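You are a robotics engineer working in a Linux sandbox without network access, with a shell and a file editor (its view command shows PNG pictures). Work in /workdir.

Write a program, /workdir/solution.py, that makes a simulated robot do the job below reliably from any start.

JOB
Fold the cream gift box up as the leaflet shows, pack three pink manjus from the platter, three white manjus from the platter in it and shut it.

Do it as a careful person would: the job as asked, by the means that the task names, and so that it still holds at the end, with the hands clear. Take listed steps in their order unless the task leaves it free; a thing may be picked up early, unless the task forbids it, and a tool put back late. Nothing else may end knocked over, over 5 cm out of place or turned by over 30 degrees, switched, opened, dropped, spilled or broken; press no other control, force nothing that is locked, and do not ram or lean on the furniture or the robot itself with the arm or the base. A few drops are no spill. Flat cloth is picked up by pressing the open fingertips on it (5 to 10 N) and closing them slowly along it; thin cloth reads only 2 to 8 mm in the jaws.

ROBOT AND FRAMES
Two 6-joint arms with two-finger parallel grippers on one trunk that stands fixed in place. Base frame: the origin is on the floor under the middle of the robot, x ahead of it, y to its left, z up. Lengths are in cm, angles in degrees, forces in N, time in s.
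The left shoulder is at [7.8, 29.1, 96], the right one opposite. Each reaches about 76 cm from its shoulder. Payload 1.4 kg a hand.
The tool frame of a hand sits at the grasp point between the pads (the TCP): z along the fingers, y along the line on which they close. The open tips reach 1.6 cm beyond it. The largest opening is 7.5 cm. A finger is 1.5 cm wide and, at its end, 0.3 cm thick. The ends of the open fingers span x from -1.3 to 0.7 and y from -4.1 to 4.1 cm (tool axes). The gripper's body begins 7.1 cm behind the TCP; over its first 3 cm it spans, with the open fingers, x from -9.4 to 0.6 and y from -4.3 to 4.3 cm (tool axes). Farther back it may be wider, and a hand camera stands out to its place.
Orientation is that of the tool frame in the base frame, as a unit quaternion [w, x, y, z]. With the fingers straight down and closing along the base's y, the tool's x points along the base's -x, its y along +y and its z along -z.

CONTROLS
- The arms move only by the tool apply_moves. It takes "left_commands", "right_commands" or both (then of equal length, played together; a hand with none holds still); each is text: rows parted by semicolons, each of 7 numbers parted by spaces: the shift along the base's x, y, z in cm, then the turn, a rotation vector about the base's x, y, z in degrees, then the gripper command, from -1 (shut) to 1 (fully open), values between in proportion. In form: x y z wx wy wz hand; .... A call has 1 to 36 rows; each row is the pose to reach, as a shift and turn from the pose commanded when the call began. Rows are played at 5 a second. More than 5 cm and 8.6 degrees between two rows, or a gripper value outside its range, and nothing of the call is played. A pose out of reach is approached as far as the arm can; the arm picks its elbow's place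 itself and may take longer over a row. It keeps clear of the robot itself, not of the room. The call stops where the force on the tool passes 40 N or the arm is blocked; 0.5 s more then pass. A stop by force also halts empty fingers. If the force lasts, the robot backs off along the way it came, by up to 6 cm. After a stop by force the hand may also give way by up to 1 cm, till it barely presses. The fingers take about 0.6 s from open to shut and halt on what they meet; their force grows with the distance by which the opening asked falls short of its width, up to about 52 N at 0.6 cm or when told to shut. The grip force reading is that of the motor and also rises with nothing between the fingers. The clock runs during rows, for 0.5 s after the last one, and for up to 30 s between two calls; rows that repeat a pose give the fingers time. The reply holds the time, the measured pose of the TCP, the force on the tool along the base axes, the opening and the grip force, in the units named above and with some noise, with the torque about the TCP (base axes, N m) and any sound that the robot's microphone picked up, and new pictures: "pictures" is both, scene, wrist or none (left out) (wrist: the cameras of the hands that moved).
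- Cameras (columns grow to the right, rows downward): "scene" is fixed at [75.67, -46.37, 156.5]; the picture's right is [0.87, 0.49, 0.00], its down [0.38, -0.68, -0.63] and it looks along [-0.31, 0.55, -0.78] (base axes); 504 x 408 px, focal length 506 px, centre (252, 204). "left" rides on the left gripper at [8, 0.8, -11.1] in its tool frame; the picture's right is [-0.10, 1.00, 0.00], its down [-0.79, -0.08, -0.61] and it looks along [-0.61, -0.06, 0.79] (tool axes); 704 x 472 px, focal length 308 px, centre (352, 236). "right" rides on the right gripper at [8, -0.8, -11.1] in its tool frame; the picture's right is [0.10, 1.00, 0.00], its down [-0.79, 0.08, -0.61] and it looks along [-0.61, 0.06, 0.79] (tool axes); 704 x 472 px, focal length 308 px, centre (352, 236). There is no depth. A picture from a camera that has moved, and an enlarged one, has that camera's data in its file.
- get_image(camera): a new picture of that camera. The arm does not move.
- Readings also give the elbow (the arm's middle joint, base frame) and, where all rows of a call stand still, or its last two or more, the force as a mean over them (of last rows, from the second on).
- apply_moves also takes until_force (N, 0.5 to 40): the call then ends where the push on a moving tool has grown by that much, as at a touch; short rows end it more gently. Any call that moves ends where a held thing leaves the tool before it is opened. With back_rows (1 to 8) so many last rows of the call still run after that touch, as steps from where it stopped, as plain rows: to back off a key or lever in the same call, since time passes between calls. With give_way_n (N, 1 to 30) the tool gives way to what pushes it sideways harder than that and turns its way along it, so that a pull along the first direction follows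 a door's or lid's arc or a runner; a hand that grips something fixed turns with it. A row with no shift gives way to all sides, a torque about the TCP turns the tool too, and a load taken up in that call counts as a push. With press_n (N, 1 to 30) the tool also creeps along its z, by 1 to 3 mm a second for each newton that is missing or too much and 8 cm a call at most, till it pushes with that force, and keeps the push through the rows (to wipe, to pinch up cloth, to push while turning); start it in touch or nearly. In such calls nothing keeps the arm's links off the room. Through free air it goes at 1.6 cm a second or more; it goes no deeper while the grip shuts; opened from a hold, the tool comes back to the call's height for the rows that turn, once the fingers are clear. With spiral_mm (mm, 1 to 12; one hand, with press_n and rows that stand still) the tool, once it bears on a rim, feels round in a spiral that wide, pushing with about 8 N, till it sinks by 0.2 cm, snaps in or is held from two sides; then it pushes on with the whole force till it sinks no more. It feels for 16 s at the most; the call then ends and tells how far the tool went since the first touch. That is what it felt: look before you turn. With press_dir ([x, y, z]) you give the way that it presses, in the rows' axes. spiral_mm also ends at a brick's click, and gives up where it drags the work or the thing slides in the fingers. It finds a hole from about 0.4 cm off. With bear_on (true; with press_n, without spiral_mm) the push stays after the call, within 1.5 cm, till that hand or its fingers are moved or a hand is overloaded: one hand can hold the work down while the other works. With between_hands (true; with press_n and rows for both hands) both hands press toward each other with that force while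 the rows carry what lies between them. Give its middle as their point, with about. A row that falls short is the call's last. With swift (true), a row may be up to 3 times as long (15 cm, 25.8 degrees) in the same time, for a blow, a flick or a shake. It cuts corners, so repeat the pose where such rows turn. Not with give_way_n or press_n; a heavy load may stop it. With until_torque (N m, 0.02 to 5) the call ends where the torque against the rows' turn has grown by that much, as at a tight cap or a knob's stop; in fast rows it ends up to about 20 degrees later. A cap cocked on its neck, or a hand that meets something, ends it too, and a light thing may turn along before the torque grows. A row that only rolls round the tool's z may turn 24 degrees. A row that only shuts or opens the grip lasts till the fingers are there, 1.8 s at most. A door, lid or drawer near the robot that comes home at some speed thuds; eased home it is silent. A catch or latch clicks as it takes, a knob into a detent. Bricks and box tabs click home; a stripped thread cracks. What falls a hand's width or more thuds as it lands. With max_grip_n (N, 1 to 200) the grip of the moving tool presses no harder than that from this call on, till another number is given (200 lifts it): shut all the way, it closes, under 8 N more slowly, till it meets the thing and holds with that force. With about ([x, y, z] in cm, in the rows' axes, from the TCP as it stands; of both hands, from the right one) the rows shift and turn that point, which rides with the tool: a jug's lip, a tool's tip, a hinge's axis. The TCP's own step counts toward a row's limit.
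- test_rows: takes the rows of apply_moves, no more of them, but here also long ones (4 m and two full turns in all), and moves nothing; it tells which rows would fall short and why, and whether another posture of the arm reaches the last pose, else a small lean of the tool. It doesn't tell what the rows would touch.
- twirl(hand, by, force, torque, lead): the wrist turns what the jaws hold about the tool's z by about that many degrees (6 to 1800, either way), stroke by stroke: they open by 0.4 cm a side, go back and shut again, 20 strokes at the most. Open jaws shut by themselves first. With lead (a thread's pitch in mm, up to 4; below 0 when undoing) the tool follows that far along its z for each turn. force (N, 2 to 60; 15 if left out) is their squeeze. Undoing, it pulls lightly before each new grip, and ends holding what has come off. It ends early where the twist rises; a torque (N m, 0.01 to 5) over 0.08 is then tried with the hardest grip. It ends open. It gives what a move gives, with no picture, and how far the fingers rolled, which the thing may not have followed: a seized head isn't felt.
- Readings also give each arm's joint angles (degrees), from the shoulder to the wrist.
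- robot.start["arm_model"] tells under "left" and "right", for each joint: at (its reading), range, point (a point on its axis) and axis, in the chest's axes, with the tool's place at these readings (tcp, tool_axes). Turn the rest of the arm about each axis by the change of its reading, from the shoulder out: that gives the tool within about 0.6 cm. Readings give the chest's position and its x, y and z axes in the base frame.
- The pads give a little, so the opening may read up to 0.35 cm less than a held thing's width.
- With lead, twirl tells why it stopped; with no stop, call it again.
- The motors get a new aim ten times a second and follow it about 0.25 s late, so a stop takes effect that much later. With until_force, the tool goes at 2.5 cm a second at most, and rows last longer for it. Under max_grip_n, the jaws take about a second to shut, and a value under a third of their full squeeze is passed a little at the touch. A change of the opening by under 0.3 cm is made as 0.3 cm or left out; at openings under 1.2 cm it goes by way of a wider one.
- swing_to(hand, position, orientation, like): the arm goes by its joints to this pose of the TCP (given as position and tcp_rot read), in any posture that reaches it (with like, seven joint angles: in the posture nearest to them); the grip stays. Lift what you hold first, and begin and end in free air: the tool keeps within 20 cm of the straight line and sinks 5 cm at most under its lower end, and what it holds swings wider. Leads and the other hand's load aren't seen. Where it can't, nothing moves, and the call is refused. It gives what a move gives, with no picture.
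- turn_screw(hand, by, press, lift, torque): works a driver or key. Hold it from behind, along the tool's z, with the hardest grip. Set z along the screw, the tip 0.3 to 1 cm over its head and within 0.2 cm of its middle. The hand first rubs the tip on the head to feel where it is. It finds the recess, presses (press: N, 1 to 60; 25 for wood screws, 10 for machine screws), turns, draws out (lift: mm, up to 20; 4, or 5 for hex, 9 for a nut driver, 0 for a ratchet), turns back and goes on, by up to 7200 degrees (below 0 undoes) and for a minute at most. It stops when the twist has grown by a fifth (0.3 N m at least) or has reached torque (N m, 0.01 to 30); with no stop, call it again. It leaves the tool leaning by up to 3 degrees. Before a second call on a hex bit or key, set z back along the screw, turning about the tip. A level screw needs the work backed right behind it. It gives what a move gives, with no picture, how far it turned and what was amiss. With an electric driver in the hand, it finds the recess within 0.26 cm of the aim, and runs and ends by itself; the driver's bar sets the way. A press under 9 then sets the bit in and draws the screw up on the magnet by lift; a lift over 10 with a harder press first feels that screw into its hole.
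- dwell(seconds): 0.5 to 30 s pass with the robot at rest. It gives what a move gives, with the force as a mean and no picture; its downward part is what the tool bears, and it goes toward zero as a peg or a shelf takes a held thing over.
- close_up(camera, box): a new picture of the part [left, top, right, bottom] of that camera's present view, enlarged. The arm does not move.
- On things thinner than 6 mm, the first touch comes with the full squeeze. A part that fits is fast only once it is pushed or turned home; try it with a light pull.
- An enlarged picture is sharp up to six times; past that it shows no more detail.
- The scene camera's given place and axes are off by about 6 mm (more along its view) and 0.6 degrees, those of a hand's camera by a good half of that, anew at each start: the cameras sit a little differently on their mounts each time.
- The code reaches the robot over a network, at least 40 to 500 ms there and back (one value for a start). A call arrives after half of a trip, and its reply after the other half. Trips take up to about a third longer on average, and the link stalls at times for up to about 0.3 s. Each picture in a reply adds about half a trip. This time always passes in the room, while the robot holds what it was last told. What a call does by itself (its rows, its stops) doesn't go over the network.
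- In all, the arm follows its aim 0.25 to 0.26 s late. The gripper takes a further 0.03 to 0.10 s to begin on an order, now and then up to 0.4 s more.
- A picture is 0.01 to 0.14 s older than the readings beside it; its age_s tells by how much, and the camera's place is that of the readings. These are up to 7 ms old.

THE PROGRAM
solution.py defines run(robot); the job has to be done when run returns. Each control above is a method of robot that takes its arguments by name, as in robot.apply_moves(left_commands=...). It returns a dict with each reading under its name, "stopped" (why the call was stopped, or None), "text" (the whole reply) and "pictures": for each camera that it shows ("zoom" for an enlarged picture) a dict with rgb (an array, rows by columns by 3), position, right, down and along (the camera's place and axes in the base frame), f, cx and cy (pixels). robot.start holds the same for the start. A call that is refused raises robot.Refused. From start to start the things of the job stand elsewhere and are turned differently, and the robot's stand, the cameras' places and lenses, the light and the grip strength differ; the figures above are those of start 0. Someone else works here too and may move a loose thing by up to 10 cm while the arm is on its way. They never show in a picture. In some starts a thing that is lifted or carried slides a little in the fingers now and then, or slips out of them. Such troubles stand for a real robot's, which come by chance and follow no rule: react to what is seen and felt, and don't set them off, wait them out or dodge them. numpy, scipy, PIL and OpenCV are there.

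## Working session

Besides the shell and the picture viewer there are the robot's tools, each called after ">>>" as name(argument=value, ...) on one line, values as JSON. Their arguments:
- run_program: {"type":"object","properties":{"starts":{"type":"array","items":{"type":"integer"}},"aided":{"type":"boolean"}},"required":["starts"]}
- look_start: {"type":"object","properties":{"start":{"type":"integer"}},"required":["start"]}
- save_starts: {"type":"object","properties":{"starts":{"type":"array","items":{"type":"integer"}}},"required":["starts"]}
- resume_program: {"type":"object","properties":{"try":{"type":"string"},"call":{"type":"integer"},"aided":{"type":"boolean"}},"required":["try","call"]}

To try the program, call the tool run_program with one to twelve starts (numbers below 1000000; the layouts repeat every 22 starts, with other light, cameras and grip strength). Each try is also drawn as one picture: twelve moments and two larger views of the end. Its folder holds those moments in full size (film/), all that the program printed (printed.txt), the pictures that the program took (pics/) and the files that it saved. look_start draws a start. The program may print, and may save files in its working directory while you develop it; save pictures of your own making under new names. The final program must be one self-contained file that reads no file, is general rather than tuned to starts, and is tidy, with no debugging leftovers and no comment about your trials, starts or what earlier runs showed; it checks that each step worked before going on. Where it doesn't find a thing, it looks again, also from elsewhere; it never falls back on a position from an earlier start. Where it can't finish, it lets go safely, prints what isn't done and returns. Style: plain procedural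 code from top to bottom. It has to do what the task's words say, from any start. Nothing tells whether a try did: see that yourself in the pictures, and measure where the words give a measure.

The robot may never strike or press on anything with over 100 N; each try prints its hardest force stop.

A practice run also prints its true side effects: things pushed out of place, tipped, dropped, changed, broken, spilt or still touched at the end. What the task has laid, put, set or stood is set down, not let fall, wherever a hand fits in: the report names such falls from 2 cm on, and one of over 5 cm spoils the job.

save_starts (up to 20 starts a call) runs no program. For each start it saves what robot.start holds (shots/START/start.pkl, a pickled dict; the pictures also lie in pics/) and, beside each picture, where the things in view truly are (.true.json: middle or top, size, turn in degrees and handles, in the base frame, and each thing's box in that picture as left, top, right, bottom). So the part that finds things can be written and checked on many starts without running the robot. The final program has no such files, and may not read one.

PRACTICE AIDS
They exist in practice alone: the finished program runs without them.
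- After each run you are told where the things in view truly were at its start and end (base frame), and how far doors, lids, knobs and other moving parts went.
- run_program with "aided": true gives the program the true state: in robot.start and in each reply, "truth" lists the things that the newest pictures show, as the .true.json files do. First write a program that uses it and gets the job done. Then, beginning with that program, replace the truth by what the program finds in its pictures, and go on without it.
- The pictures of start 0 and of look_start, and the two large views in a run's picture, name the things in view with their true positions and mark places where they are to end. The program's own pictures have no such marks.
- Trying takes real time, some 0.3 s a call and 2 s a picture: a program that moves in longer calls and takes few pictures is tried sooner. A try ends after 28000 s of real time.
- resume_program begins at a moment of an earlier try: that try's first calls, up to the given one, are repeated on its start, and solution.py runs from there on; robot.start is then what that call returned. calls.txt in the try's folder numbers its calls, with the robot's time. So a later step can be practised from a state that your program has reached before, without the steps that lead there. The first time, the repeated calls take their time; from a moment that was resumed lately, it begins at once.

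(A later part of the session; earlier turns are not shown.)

```bash
cd /workdir; cat src/6_pack.py
```

```text
# ---------------------------------------------------------------- packing
GRIP_POINT = np.array([-0.25, 0.0, -0.9])
SLOTS = {'pink': [(0, -3.0), (-6.0, -3.0), (6.0, -3.0)], 'white': [(0, 3.2), (-6.0, 3.2), (6.0, 3.2)]}
CARRY_HEIGHT = TABLE + 7.8


def grips(h, centre, gap, touch):
    """Ways to stand over a manju with level jaws, each a path from the carrying height down to it."""
    options = []
    for bearing, pitch in product(range(-90, 91, 15), (-15, 0, 10, 20, 27, 34, 40, 45, 49, 52)):
        ahead = turn(bearing * UP) @ radial(h, centre)
        R = turn(-pitch * cross(UP, ahead)) @ frame(-UP, -ahead)
        p = centre + 0.2 * UP - R @ GRIP_POINT
        path = [way(p + rise * UP, R, gap) for rise in (CARRY_HEIGHT - centre[2], 3, 1.5, 0)]
        options.append((abs(bearing) / 150 + abs(pitch) / 80, h, path, touch))
    return ranked(options, enough=0.8)


def pitch_of(way_in):
    return np.degrees(np.arcsin(-way_in['path'][0]['R'][2, 0]))


def free_places(colour):
    """Places on the floor of the box for a manju, with the cost of each."""
    inside = [m['at'] for m in S['manjus'] if in_box(m['at'])]
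    places = []
    for row in SLOTS:
        for i, (x, y) in enumerate(SLOTS[row]):
            shifts = sorted(product(np.arange(-1, 1.1, 0.5), repeat=2), key=lambda d: np.hypot(*d))
            spots = [W(x + dx, y + dy, 1.7) for dx, dy in shifts if abs(x + dx) < 6.6 and -3.6 < y + dy < 3.8]
            spots = [p for p in spots if all(np.linalg.norm(p - q) > 5.2 for q in inside)]
            if spots:
                places.append((3 * (row != colour) + 0.5 * (i > 0), spots[0]))
    return sorted(places, key=lambda o: o[0])[:3]


def set_down(h, path, above):
    """Lower the manju along a path till it stands, let go of it and rise again."""
    move(speed=1.0, hold=1, **{h: [dict(w, p=w['p'] + above * UP, gap=0.0) for w in path[1:3]]})
    settle(h)
    move(speed=0.5, hold=1, **{h: way(aim(h)[0] - 1.4 * UP)}); show('set', [h])  #S
    held = S['reply'][h + '_finger_gap'] > 3.4
    move(hold=3, **{h: way(gap=path[0]['gap'])})
    move(speed=1.0, options=dict(max_grip_n=200), **{h: [way(aim(h)[0] + 1.5 * UP), path[1], path[0]]})
    if not held:
        raise Trouble('the manju has slipped out')


def transfer(manju):
    """Take a manju gently, carry it low over the wall and set it down in the box."""
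    S['manjus'] = [m for m in S['manjus'] if m is not manju]
    try:
        plans = []
        for h in HANDS:
            picks = grips(h, manju['at'], 5.9 if in_box(manju['at']) else 7.0, ('table', 'platter'))
            for cost, place in free_places(manju['colour']) if picks else ():
                for a, b in product(picks, grips(h, place, 5.7, ('table',))):
                    tilt = abs(pitch_of(a) - pitch_of(b))
                    plans.append((cost + a['cost'] + b['cost'] - 3 * (a['room'] + b['room']) + tilt / 12 + 9 * (tilt > 25),
                                  tilt, a, b, place))
    finally:
        S['manjus'].append(manju)
    if not plans:
        raise NoRoom('the manju is out of reach')
    _, tilt, a, b, place = min(plans, key=lambda o: o[0])
    debug('pack', a, b)  #D
    h, down, over = a['hand'], a['path'], b['path']
    travel(h, down[0]['p'], down[0]['R'], down[0]['gap'])
    move(speed=1.5, hold=1, **{h: down[1]})
    shift = (sight_manju(h, manju) - manju['at']) * [1, 1, 0]
    if np.linalg.norm(shift) > 1.3:
        raise Trouble('the manju has been moved')
    down = [dict(w, p=w['p'] + shift) for w in down]
    move(speed=1.0, hold=1, **{h: down[1:3]})
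    settle(h)
    move(speed=0.7, hold=1, **{h: way(aim(h)[0] + down[3]['p'] - down[2]['p'])}); show('down', [h])  #S
    move(hold=8, options=dict(max_grip_n=3.5), **{h: way(gap=0.0)}); show('grip', [h])  #S
    if not 3.4 < S['reply'][h + '_finger_gap'] < 5.2:
        move(speed=1.5, **{h: [way(gap=down[0]['gap']), way(), way(), down[0]]})
        raise Trouble('the manju is not in the jaws')
    low = down[3]['p'][2] - pose(h)[0][2]
    try:
        move(speed=1.5, spin=5, **{h: [dict(down[0], gap=0.0), dict(over[0], gap=0.0)]})
        confirm_box()
    except Trouble:
        if S['reply'][h + '_finger_gap'] > 3.4:
            move(speed=1.5, spin=5, **{h: dict(down[0], gap=0.0)})
            set_down(h, down, -low)
        raise
    set_down(h, over, 1.6 * np.sin(np.radians(tilt)) - low)
    manju.update(at=place, packed=True)
    park(h)


def rim_pushes(p, inward, step, cost):
    """Ways to push at a point of the platter's rim with shut fingers."""
    options = []
    for h, pitch, side, roll in product(HANDS, (0, 20, 35, 45, 55), range(-30, 31, 15), (-80, -40, 0, 40, 80)):
        if from_shoulder(h, p) < 55 + 0.4 * pitch:
            R = tool(h, p, pitch, side, roll)
            path = [way(p - 1.6 * inward + z * UP, R, 0.0, -force * UP) for z, force in ((4, 0), (0.5, 0), (-0.1, 2))]
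            path.append(way(p - 0.1 * UP, R, 0.0, 2.5 * inward - 2 * UP))
            if posture(h, p + step, R) is not None:
                options.append((cost + pitch / 100 + abs(side) / 80 + abs(roll) / 400, h, path, ('table', 'platter')))
    return options


def astray(pushed):
    """The share of their limits that the platter's shift and turn have used up."""
    return max(np.hypot(*pushed[:2]) / 5, abs(pushed[2]) / 30)


def push_platter(cost):
    """Push the platter where the slide and turn to be expected cost least, and keep count of them."""
    centre, axes, half = S['things']['platter']
    heavy = np.mean([centre] + [m['at'] for m in S['manjus'] if not m['packed']], 0)
    pushes = []
    for k, sense, offset, slant, length in product((0, 1), (-1, 1), np.linspace(-0.8, 0.8, 9), (-15, 0, 15), (1.5, 2.5, 3.5)):
        inward = sense * axes[:, k]
        p = centre - (half[k] + 0.4) * inward + offset * half[1 - k] * axes[:, 1 - k]
        step, lever = length * turn(slant * UP) @ inward, (p - heavy) * [1, 1, 0]
        spin = cross(lever, step) / (80 + lever @ lever)
        shift = step + cross(spin, centre - p)
        if beside_platter(S['box'], shift) > 0.5 and ((centre + shift) @ BEARING)[1] > S['front'] + 8:
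            pushes.append((cost(shift, np.degrees(spin)) + 5 * abs(spin[2]), p, inward, step, shift))
    for price, p, inward, step, shift in sorted((o for o in pushes if o[0] < -0.3), key=lambda o: o[0]):
        for a in ranked(rim_pushes(p, inward, step, price))[:1]:
            debug('move the platter', a); print('   expect', step @ BEARING, shift @ BEARING)  #D
            h, path = a['hand'], a['path']
            travel(h, path[0]['p'], path[0]['R'], 0.0)
            move(speed=0.7, hold=1, **{h: path[1:] + [way(path[3]['p'] + step)]}); show('pushed', [h])  #S
            move(speed=1.0, **{h: [way(aim(h)[0] - 1.5 * inward, push=np.zeros(3)), way(path[0]['p'] + step)]})
            park(h)
            S['things']['platter'] = centre + shift, axes, half
            look()
            now = S['things']['platter']
            S['pushed'] = S['pushed'] + now[0] - centre + rotvec(now[1] @ axes.T)
            print('   pushed', S['pushed'] @ BEARING)  #D
            return
    raise NoRoom('no room to move the platter')


def distance(point):
    return min(from_shoulder(h, point) for h in HANDS)


def fetch(manju):
    """Bring the platter a little nearer for a manju on it that lies too far away."""
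    def cost(shift, spin):
        moved = manju['at'] + shift + cross(np.radians(spin), manju['at'] - centre)
        return max(distance(moved) - distance(manju['at']), -3) + 2 * max(0, astray(S['pushed'] + shift + spin) - 0.75)

    centre, axes, half = S['things']['platter']
    if distance(manju['at']) < 62 or box_distance((manju['at'] - centre) @ axes, half) > 2:
        raise Trouble('there is no room for a hand at the manju')
    push_platter(cost)


def bring_food():
    """Bring all manjus within reach while they still load the platter evenly, so that it slides straight."""
    def far():
        return [m for m in S['manjus'] if not m['packed'] and all(
            posture(h, m['at'] + 1.2 * radial(h, m['at']), tool(h, m['at'], 52)) is None for h in HANDS)]

    with suppress(Trouble):
        persist('bring the platter nearer', lambda: not far(), lambda: fetch(far()[0]), (), tries=3)


def put_platter_back():
    persist('put the platter back', lambda: astray(S['pushed']) < 0.87,
            lambda: push_platter(lambda shift, spin: 5 * (max(0.4, astray(S['pushed'] + shift + spin)) - astray(S['pushed']))), ())


def pack(colour):
    def left():
        return sorted((m for m in S['manjus'] if m['colour'] == colour and not m['packed']),
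                      key=lambda m: (not in_box(m['at']), (m['at'] @ BEARING)[1]))

    def step():
        manju = left()[S['attempt'] // 2 % len(left())]
        slots = [W(x, y, 1.7) for row in SLOTS.values() for x, y in row]
        if not manju['seen']:
            park(*HANDS, aside=1.0)
        elif np.linalg.norm(slots - manju['at'], axis=1).min() < 0.9:
            manju['packed'] = True
        else:
            try:
                transfer(manju)
            except NoRoom:
                fetch(manju)

    for count in (2, 1, 0):
        persist('pack a %s manju' % colour, lambda: len(left()) <= count, step, (), lambda: bring(20, 32), tries=7)


# ---------------------------------------------------------------- shutting

def tucking(x, R):
    """Waypoints of a fingertip that bends the flap in and goes down with it behind the front wall."""
    flap, path = angle('lf'), []
    for lid, bend in ((64, flap - 30), (64, flap), (64, (flap + 112) / 2), (64, 112), (70, 112), (75, 108)):
        p, P = on_panel('lf', x, 30.0, bw=90, l=lid, lf=bend)
        p = p - 0.25 * P[:, 2] + V(0, 0.6, 0)
        path.append(way(p, R, 0.0, 0.07 * max(0, bend - flap) * unit(W(x, 7.65, 5.3) - p)))
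    return path + [way(W(x, -10.5, 7.5), R, 0.0, np.zeros(3))]


def tuckers(h):
    """Ways for a hand to pin the front wall while the lid comes over, and then to tuck the flap."""
    options = []
    for x, pitch, slant, flip in product((0, 1.5, 3), (0.85, 1.1), (-0.3, 0, 0.3), (-1, 1)):
        R = leaning((slant, pitch, -1), (flip, 0, 0))
        seat = finger(R, UP, W(x, -6.7, 5.3), 1.8, -9 * UP)
        path = [way(seat['p'] + V(0, y, z), R, 1.8, np.zeros(3)) for y, z in ((-2.5, 2.5), (-0.1, 0.8))] + [seat]
        path.append(dict(path[1], p=path[1]['p'] + V(0, -1, 0.4), gap=2.4))
        path += [way(W(x, y, z), R, 0.0, np.zeros(3)) for y, z in ((-10.3, 6.3), (-10.8, 10))]
        options.append((abs(x) / 5 + abs(slant) * 2 + 1.1 - pitch, h, path + tucking(x, R), ('fw', 'wt', 'iw', 'rfe', 'lfe')))
    return options


def astride(x, pitch, flip, lid, force):
    """A waypoint with one open finger behind the back wall and the other on the lid."""
    slope = np.radians(90 - lid)
    R = leaning((pitch, -np.tan(slope + np.arcsin(1.5 * np.cos(slope) / 7.6)), -1), (flip, 0, 0))
    return finger(R, V(0, 1, 0), W(x, 7.85, 4.0), 7.4, force * V(0, -np.sin(slope), -np.cos(slope)), bw=90, l=lid)


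def lid_swings():
    """Ways for the left hand to swing the lid over and to end astride its crease."""
    back, lid = angle('bw'), min(angle('l'), 53)
    upright = min(lid + 8, 54)
    states = [dict(bw=a, l=b) for a, b in np.linspace((back, lid), (90, upright), 2 + int(max(0, 90 - back)) // 10)]
    states += [dict(bw=90, l=a) for a in np.linspace(upright, 56, 2 + int(56 - upright) // 10)[1:]]
    # A lid that is creased already is pushed low, or it would bend on and its wings would catch the back ears.
    depths = ([20, 70, 115, 146], [0.5, 2.5, 3, 9.8]) if lid < 12 else ([20, 80, 105, 144, 146], [0.5, 2.5, 12.5, 12, 9.8])
    options = []
    for x, pitch, lean, flip in product((0, 1.5, 3), (0, 0.2, 0.4, 0.6, 0.8), (0.15, 0.3, 0.5), (-1, 1)):
        path = []
        for state in states:
            total = state['bw'] + state['l']
            edge, P = on_panel('l', x, 27.25, **state)
            fingers = pitch * np.interp(total, [60, 150], [1, 0.6]), -np.interp(total, [30, 80, 146], [lean, 0.55, 0.7]), -1
            R = leaning(fingers, (flip, 0, 0))
            depth = np.interp(total, *depths)
            p = touching(R, edge, P[:, 2], P[:, 1], depth)[0]
            force = np.interp(depth, [9.8, 12.5], [1.3, 2.5])
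            path.append(finger(R, V(0, -1, 0), p, np.interp(total, [100, 146], [0, 7.4]), force * P[:, 2], **state))
        shutting = [astride(x, 0.6 * pitch, flip, l, force) for l, force in ((58, 1.5), (64, 1.5), (70, 2), (77, 5), (90, 10))]
        behind = dict(shutting[0], p=shutting[0]['p'] + V(0, 1.6, -0.6), push=-1.5 * UP)
        before = dict(path[0], p=path[0]['p'] + V(0, 2.5, 0), push=np.zeros(3))
        path = [dict(before, p=before['p'] + 3 * UP), before] + path + [behind] + shutting
        options.append((abs(x) / 10 + pitch + 2 * (0.5 - lean), 'left', path, ('l', 'lf', 'bw')))
    return options


def shut_lid():
    def offset(a, b):
        return abs((a['path'][-1]['p'] - b['path'][-1]['p']) @ V(1, 0, 0))

    def backing(w, tuck):
        return dict(w, push=w['push'] - 0.6 * tuck['push'] * [1, 1, 0])

    a, b = choose_pair(lid_swings(), tuckers, 'shut the lid', offset)
    h, path, k, pin, origin = a['hand'], a['path'], b['hand'], b['path'], W(0, 0, 0)
    travel(k, pin[0]['p'], pin[0]['R'], pin[0]['gap'], confirm_box)
    move(speed=0.7, hold=1, **{k: pin[1:3]}); show('seat', [k])  #S
    travel(h, path[0]['p'], path[0]['R'], path[0]['gap'])
    move(speed=1.0, **{h: path[1:3]})
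    for w in path[3:-4]:
        move(speed=0.7, hold=1, **{h: w})
        if miss(h) @ unit(w['push']) > 1.3:
            raise Trouble('the lid sticks')
    show('lid', [h])  #D
    with suppress(Slip):
        move(speed=0.7, **{k: [way(gap=2.4, push=np.zeros(3)), pin[3]]})
    move(speed=0.7, **{k: pin[3:6], h: [path[-5], path[-5], path[-4]]}); show('free', [h])  #S
    for _ in range(4):
        short, slid = 63 - sight_lid(62), W(0, 0, 0) - origin
        if short < 2.5:
            break
        shift, origin = slid if np.linalg.norm(slid) > 0.3 else -0.08 * min(short, 5) * UP, W(0, 0, 0)
        path = [dict(w, p=w['p'] + shift) for w in path]
        move(speed=0.7, hold=1, **{h: path[-4]}); show('lower', [h])  #S
    tuck = tucking((pin[2]['p'] - W(0, 0, 0)) @ V(1, 0, 0), pin[2]['R'])
    move(speed=0.5, **{k: tuck[:2]})
    move(speed=0.4, hold=1, **{k: tuck[2:4], h: [backing(path[-4], w) for w in tuck[2:4]]}); show('tuck')  #S
    move(speed=0.3, hold=1, **{k: tuck[4:6], h: [backing(w, t) for w, t in zip(path[-3:], tuck[4:6])]}); show('in')  #S
    move(speed=0.4, hold=1, **{k: way(push=np.zeros(3)), h: path[-2]})
    move(speed=0.7, **{k: tuck[6]})
    S['angle'].update(bw=90, l=80, lf=95)
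    park(k)
    move(speed=0.5, hold=1, **{h: path[-1]})
    bear_on_lid(h)


def bear_on_lid(h):
    move(hold=2, **{h: way(push=-14 * UP)}); show('press', [h])  #S
    call('dwell', seconds=8)
    S['angle'].update(bw=90, l=90, lf=88)
    move(speed=0.5, **{h: [way(push=np.zeros(3)), way(aim(h)[0] + V(0, 0.5, 4))]})
    park(h)
    call('dwell', seconds=5)


def press_lid():
    """Press down a lid whose flap is in but which stands a little open."""
    options = []
    for h, x, y, pitch in product(HANDS, (-3, 0, 3), (20, 23), (0, 15, 30)):
        ajar, shut = on_panel('l', x, y)[0], on_panel('l', x, y, bw=90, l=90)[0]
        R = tool(h, shut, pitch)
        options.append((abs(x) / 6 + (23 - y) / 6 + pitch / 30, h, [way(ajar + 3 * UP, R, 0.0), way(shut, R, 0.0)], ('l', 'lf')))
    a = choose(options, 'press the lid down')
    h, (above, down) = a['hand'], a['path']
    travel(h, above['p'], above['R'], 0.0, confirm_box)
    move(speed=0.5, **{h: down})
    bear_on_lid(h)


def shut_box():
    def tucked():
        return angle('bw') + angle('l') > 163

    persist('shut the lid', lambda: angle('bw') > 80 and angle('bw') + angle('l') > 174.5,
            lambda: press_lid() if tucked() else shut_lid(), ('bw', 'l', 'lf'), lambda: tucked() or bring(20, 32))


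# ---------------------------------------------------------------- the job

def run(robot):
    steps = [('find the things and calibrate the arms', survey),
             ('fold the tray', fold_tray),
             ('fold the back wall, the wings and the flap', fold_lid),
             ('bring the manjus within reach', bring_food),
             ('pack the pink manjus', lambda: pack('pink')),
             ('pack the white manjus', lambda: pack('white')),
             ('leave the platter at its place', put_platter_back),
             ('shut the box', shut_box)]
    begin(robot)
    steps = resumed(robot, steps)  #D
    for i, (_, step) in enumerate(steps):
        try:
            step()
        except Trouble as trouble:
            withdraw()
            print('Stopped: %s. Not done: %s.' % (trouble, '; '.join(what for what, _ in steps[i:])))
            return
    print('The box is folded, packed and shut.')
```

```bash
cd /workdir; cat src/1_core.py
```

```text
"""Fold a mailer gift box from its flat blank, pack six manjus in it and shut it.

Lengths are in cm, angles in degrees and forces in N. The box frame has its origin on the table
under the middle of the base panel, with x to the box's right and y from its front to its lid.
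"""
import re
from contextlib import suppress
from functools import lru_cache
from itertools import product

import numpy as np
import cv2
from scipy.ndimage import map_coordinates
from scipy.optimize import least_squares
from scipy.spatial.distance import cdist
from scipy.spatial.transform import Rotation

HANDS = ('left', 'right')
OTHER = {'left': 'right', 'right': 'left'}
SIDE = {'left': 1, 'right': -1}
TABLE = 72.0
JOINTS = [0, 1, 3, 4, 5, 6]
CHEST = np.array([0.0, 0.0, 96.0])
LAG = np.array([0.33, 0.8, 0.45, 0.35, 0.45, 0.3])
GIVE = np.degrees(1 / np.array([80.0, 80.0, 80.0, 10.0, 10.0, 10.0]))
MASSES = np.triu(np.ones((6, 6)))[:, 1:] * [0.137, 0.098, 0.044, 0.039, 0.088]
MASS_PLACES = (np.eye(6)[1:] + np.eye(6)[[2, 3, 3, 4, 5]]) / 2
TIP = np.array([0.0, 0.0, 1.6])
PALM = np.array([-9.0, 0.0, -7.1])
UP = np.array([0.0, 0.0, 1.0])
SKEW = np.cross(np.eye(3), np.eye(3)[:, None]).reshape(3, 9)
BEARING = np.array([[1, 1, 0], [-1, 1, 0], [0, 0, 2 ** 0.5]]) / 2 ** 0.5  # the box's axes when both arms reach it best
S = {}  # all that is known of the robot and the things on the table


class Trouble(Exception):
    """A step that could not be done."""


class NoRoom(Trouble):
    """The arms cannot get at the work where it lies."""


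class Stop(Trouble):
    """The robot has ended a move before its last row."""


class Slip(Stop):
    """What lay between the fingers has left them."""


# ---------------------------------------------------------------- geometry

def unit(v):
    v = np.array(v, float)
    return v / np.sqrt(dot(v, v))[..., None]


def dot(a, b):
    return (a * b).sum(-1)


def cross(a, b):
    return apply(skew(a), b)


def skew(v):
    return (v @ SKEW).reshape(*v.shape[:-1], 3, 3)


def apply(R, v):
    return (R @ np.asarray(v, float)[..., None])[..., 0]


def turn(v):
    """Rotation matrices of rotation vectors in degrees."""
    v = np.radians(v)
    K, a = skew(v), np.sqrt(dot(v, v) + 1e-16)[..., None, None]
    return np.eye(3) + np.sin(a) / a * K + 2 * (np.sin(a / 2) / a) ** 2 * K @ K


def rotvec(R):
    v = np.array([R[2, 1] - R[1, 2], R[0, 2] - R[2, 0], R[1, 0] - R[0, 1]]) / 2
    sine, cosine = np.sqrt(v @ v), (R[0, 0] + R[1, 1] + R[2, 2] - 1) / 2
    if cosine < -0.9:
        return np.degrees(Rotation.from_matrix(R).as_rotvec())
    return np.degrees(v * np.arctan2(sine, cosine) / max(sine, 1e-15))


def frame(z, x):
    """Tool axes from the fingers' direction and a hint for its x axis."""
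    z = unit(z)
    x = unit(x - z * dot(z, x)[..., None])
    return np.stack([x, cross(z, x), z + 0 * x], -1)


# ---------------------------------------------------------------- arm model

def chain(h, q):
    """Nominal TCP, tool axes, joint points and joint axes at one or many sets of angles."""
    m = S['arm'][h]
    R = turn(m['axis'] * (q - m['at'])[..., None])
    for j in range(1, 6):
        R[..., j, :, :] = R[..., j - 1, :, :] @ R[..., j, :, :]
    links = apply(R, np.diff(m['point'], axis=0, append=[m['tcp']]))
    ends = CHEST + m['point'][0] + np.cumsum(links, -2)
    return ends[..., 5, :], R[..., 5, :, :] @ m['axes'], ends - links, apply(R, m['axis'])


def gravity_torques(O, P, A):
    centres = MASS_PLACES @ P
    centres[..., 4, :] += 4 * O[..., 2]
    return cross(A, MASSES @ centres - MASSES.sum(1)[:, None] * P)[..., 2] * -1


def true_chain(h, q, cal=None):
    """As chain, with the joint offsets, the sag and the mounting found by calibration."""
    c = S['cal'][h] if cal is None else cal
    T, O, P, A = chain(h, q + c[0:6] + c[6:12] * gravity_torques(*chain(h, q)[1:]))
    R, pivot = turn(c[12:15]), np.array([40.0, 15.0, 72.0])
    shift = pivot + c[15:18] - R @ pivot
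    return (T + O @ c[18:21]) @ R.T + shift, R @ O, P @ R.T + shift, A @ R.T


def solve(h, p, R, q, model=true_chain, rounds=40):
    """Joint angles for a TCP pose, and how far they fall short of it."""
    lo, hi = S['arm'][h]['range']
    for _ in range(rounds):
        T, O, P, A = model(h, q)
        e = np.r_[p - T, 20 * np.radians(rotvec(R @ O.T))]
        if np.abs(e).max() < 0.005:
            break
        J = np.r_[cross(A, T - P).T, 20 * A.T]
        d = np.degrees(np.linalg.solve(J.T @ J + 0.3 * np.eye(6), J.T @ e))
        q = np.clip(q + d * min(1, 25 / np.abs(d).max()), lo + 1.5, hi - 1.5)
    return q, np.abs(e).max()


def joints(h):
    """Measured joint angles, with the play of the first joint taken off."""
    q = np.array(S['reply'][h + '_joint angles'])[JOINTS]
    q[0] -= 0.16 * np.tanh((S['sent'][h][0] - q[0]) / 0.1)
    return q


def pose(h):
    """Where the middle between the fingertips truly is, and the tool's axes."""
    T, O = true_chain(h, joints(h))[:2]
    return T + O @ TIP, O


# ---------------------------------------------------------------- motion

def begin(robot):
    S.update(robot=robot, reply=robot.start, arm={}, cal={}, mount={}, sent={}, command={}, aim={}, grip={},
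             lag={}, push={}, things={}, manjus=[], angle={}, attempt=0, clicks=0, slack=1.2, holder=None,
             pushed=np.zeros(3), unsure=set(), fixed=set(), dice=np.random.default_rng(1))
    for h in HANDS:
        m = robot.start['arm_model'][h]
        part = {k: np.array(m[k], float)[JOINTS] for k in ('at', 'point', 'axis', 'range')}
        S['arm'][h] = dict(at=part['at'], point=part['point'], axis=unit(part['axis']),
                           range=part['range'].T, tcp=np.array(m['tcp']),
                           axes=Rotation.from_matrix(np.array(m['tool_axes']).T).as_matrix())
        S['cal'][h] = CAL_MEAN.copy()
        S['grip'][h] = 7.5
        restart(h)


def restart(h, measured=None):
    """Take the measured pose as the commanded one, as the robot does at a stop."""
    S['sent'][h] = np.array(S['reply'][h + '_joint angles'])[JOINTS] if measured is None else measured
    S['command'][h] = chain(h, S['sent'][h])[:2]
    S['aim'][h] = S['sent'][h].copy()
    S['lag'][h], S['push'][h] = np.zeros(6), np.zeros(3)


def reset_command(h):
    """A stop leaves the commanded pose known only roughly; in free air, tell the robot what it is to be."""
    if h in S['unsure'] or np.linalg.norm(miss(h)) > 1.5:
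        S['unsure'].discard(h)
        print('   off', h, miss(h))  #D
        p, R = S['command'][h]
        call('swing_to', hand=h, position=p.tolist(), orientation=np.roll(Rotation.from_matrix(R).as_quat(), 1).tolist(),
             like=list(S['reply'][h + '_joint angles']))
        print('   reset', h, miss(h))  #D


def call(name, **arguments):
    try:
        reply = getattr(S['robot'], name)(**arguments)
    except S['robot'].Refused as refusal:
        raise Trouble('%s was refused: %s' % (name, refusal))
    if 'left_position' in reply:
        S['reply'] = reply
    S['clicks'] += sum(heard.count('click') for heard in re.findall(r'heard.*', reply['text']))
    return reply


def aim(h):
    """The fingertip pose that the hand was last sent to."""
    T, O = true_chain(h, S['aim'][h])[:2]
    return T + O @ TIP, O


def way(p=None, R=None, gap=None, push=None, **angle):
    """A waypoint: fingertip place, tool axes, opening and a force to exert. None keeps the last."""
    return dict(p=None if p is None else np.array(p, float), R=R, gap=gap, push=push, angle=angle)


def plan(paths, speed=3.0, spin=6.0):
    """Rows of joint angles, opening and force that lead through the waypoints of each hand."""
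    rows = {h: [] for h in paths}
    last = {h: (*aim(h), S['grip'][h], S['push'][h], S['aim'][h]) for h in paths}
    for i in range(max(len(v) for v in paths.values())):
        goal, n = {}, 1
        for h, path in paths.items():
            w = path[i] if i < len(path) else way()
            goal[h] = [old if w[k] is None else w[k] for k, old in zip(('p', 'R', 'gap', 'push'), last[h])]
            n = max(n, np.linalg.norm(goal[h][0] - last[h][0]) / speed,
                    np.linalg.norm(rotvec(goal[h][1] @ last[h][1].T)) / spin,
                    np.linalg.norm(np.subtract(goal[h][3], last[h][3])) / 2.0)
        n = int(np.ceil(n - 1e-3))
        for h in paths:
            p0, R0, gap0, push0, q = last[h]
            p1, R1, gap1, push1 = goal[h]
            for f in np.arange(1, n + 1) / n:
                R = turn(f * rotvec(R1 @ R0.T)) @ R0
                q, short = solve(h, p0 + f * (p1 - p0) - R @ TIP, R, q)
                if short > S['slack']:
                    raise Trouble('the %s hand cannot reach %s' % (h, np.round(p1, 1)))
                rows[h].append((q, gap0 + f * (gap1 - gap0), push0 + f * (np.array(push1) - push0)))
            last[h] = (p1, R1, gap1, np.array(push1, float), q)
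    return rows


def led(h, q, push, point=TIP):
    """The joint angles to ask for so that the soft joints, at q, exert a force with a point of the hand."""
    T, O, P, A = chain(h, q)
    lo, hi = S['arm'][h]['range']
    torque = apply(cross(A, (T + O @ point)[..., None, :] - P), push) / 100
    return np.clip(q + torque * (GIVE + S['cal'][h][6:12]), lo + 1.1, hi - 1.1)


def asked(rows):
    """What to ask for in each row: the joints are led by their friction and force, in steps that a row allows."""
    last = {h: {key: S[key][h] for key in ('aim', 'lag', 'command')} for h in rows}
    for row in zip(*rows.values()):
        goal = {}
        for h, (q, gap, push) in zip(rows, row):
            lag = np.clip(last[h]['lag'] + 4 * (q - last[h]['aim']), -LAG, LAG)
            sent = led(h, q, push) + lag
            goal[h] = dict(sent=sent, aim=q, lag=lag, grip=gap, push=push, command=chain(h, sent)[:2])
        steps = {h: between(last[h]['command'], goal[h]['command']) for h in rows}
        n = int(max(max(np.linalg.norm(shift) / 4.8, np.linalg.norm(spin) / 8.3) for shift, spin in steps.values())) + 1
        for f in np.arange(1, n + 1) / n:
            yield {h: dict(goal[h], command=(last[h]['command'][0] + f * shift, turn(f * spin) @ last[h]['command'][1]))
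                   for h, (shift, spin) in steps.items()}
        last = goal


def between(start, end):
    """The shift and the turn from one pose to another."""
    return end[0] - start[0], rotvec(end[1] @ start[1].T)


def play(rows, hold=0, **options):
    """Send planned rows, and keep track of what the robot takes as commanded."""
    waiting = list(asked({h: r + r[-1:] * hold for h, r in rows.items()}))
    while waiting:
        batch, commands = waiting[:36], {}
        for h in rows:
            lines = [np.r_[(*between(S['command'][h], row[h]['command']), np.clip(row[h]['grip'] / 3.75 - 1, -1, 1))] for row in batch]
            commands[h + '_commands'] = '; '.join(' '.join('%.3f' % v for v in line) for line in lines)
        lagging = {h: np.array(S['reply'][h + '_joint angles'])[JOINTS] - S['aim'][h] for h in rows}
        aims = [dict(S['aim'])] * 3 + [{h: row[h]['aim'] for h in rows} for row in batch]
        reply = call('apply_moves', pictures='none', **commands, **options)
        short = re.search(r'out of reach[^:]*: rows? (\d+).*?short by ([\d.]+) cm and ([\d.]+)', reply['text'])
        slip = re.search(r'row (\d+).*held thing left', reply['stopped'] or '')
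        played = int((slip or short).group(1)) if slip or short else len(batch)
        for h in rows:
            for key, value in batch[played - 1][h].items():
                S[key][h] = value
        for h in HANDS if reply['stopped'] else ():
            restart(h, aims[played][h] + lagging[h] if slip and h in rows else None)
        S['unsure'].update(HANDS if reply['stopped'] else rows if short else ())
        if slip:
            raise Slip('what was held has left the fingers')
        if reply['stopped'] or (short and float(short.group(2)) + float(short.group(3)) / 5 > S['slack']):
            raise Stop('the move ended early: %s' % (reply['stopped'] or 'out of reach'))
        waiting = waiting[played:]


def move(speed=3.0, spin=6.0, hold=0, options=None, **paths):
    """Lead one hand or both through waypoints, at so many cm and degrees a row."""
    paths = {h: w if isinstance(w, list) else [w] for h, w in paths.items()}
    if paths:
        play(plan(paths, speed, spin), hold, **(options or {}))


def miss(h):
    """How far the fingertips are from where they were sent."""
    return aim(h)[0] - pose(h)[0]


def settle(h, within=0.25):
    """Take out what friction has left of a free hand's error."""
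    p, R = aim(h)
    for _ in range(3):
        error = p - pose(h)[0]
        if np.linalg.norm(error) < within or np.linalg.norm(error) > 1.5:
            return
        move(hold=1, **{h: way(aim(h)[0] + 0.7 * error, R)})


# ---------------------------------------------------------------- calibration
# joint offsets, sag per N m, base turn and shift, tool shift, camera turn and shift
CAL_MEAN = np.r_[np.zeros(6), 0, 0.05, 0.03, 0.52, 0.6, 0, 0, -0.9, 0, 0, 0, 0.3, np.zeros(9)]
CAL_SPREAD = np.r_[1, 1, 1, 1.5, 1.5, 4, 1e-3, 0.02, 0.04, 0.1, 0.3, 1e-3, [0.6] * 3, [0.8] * 3, [0.1] * 3, [0.35] * 3, [0.35] * 3]


def camera_pose(h, q, cal=None):
    c = S['cal'][h] if cal is None else cal
    T, O = true_chain(h, q, c)[:2]
    R, t = S['mount'][h]
    return O @ turn(c[21:24]) @ R, T + O @ (t + c[24:27])
```

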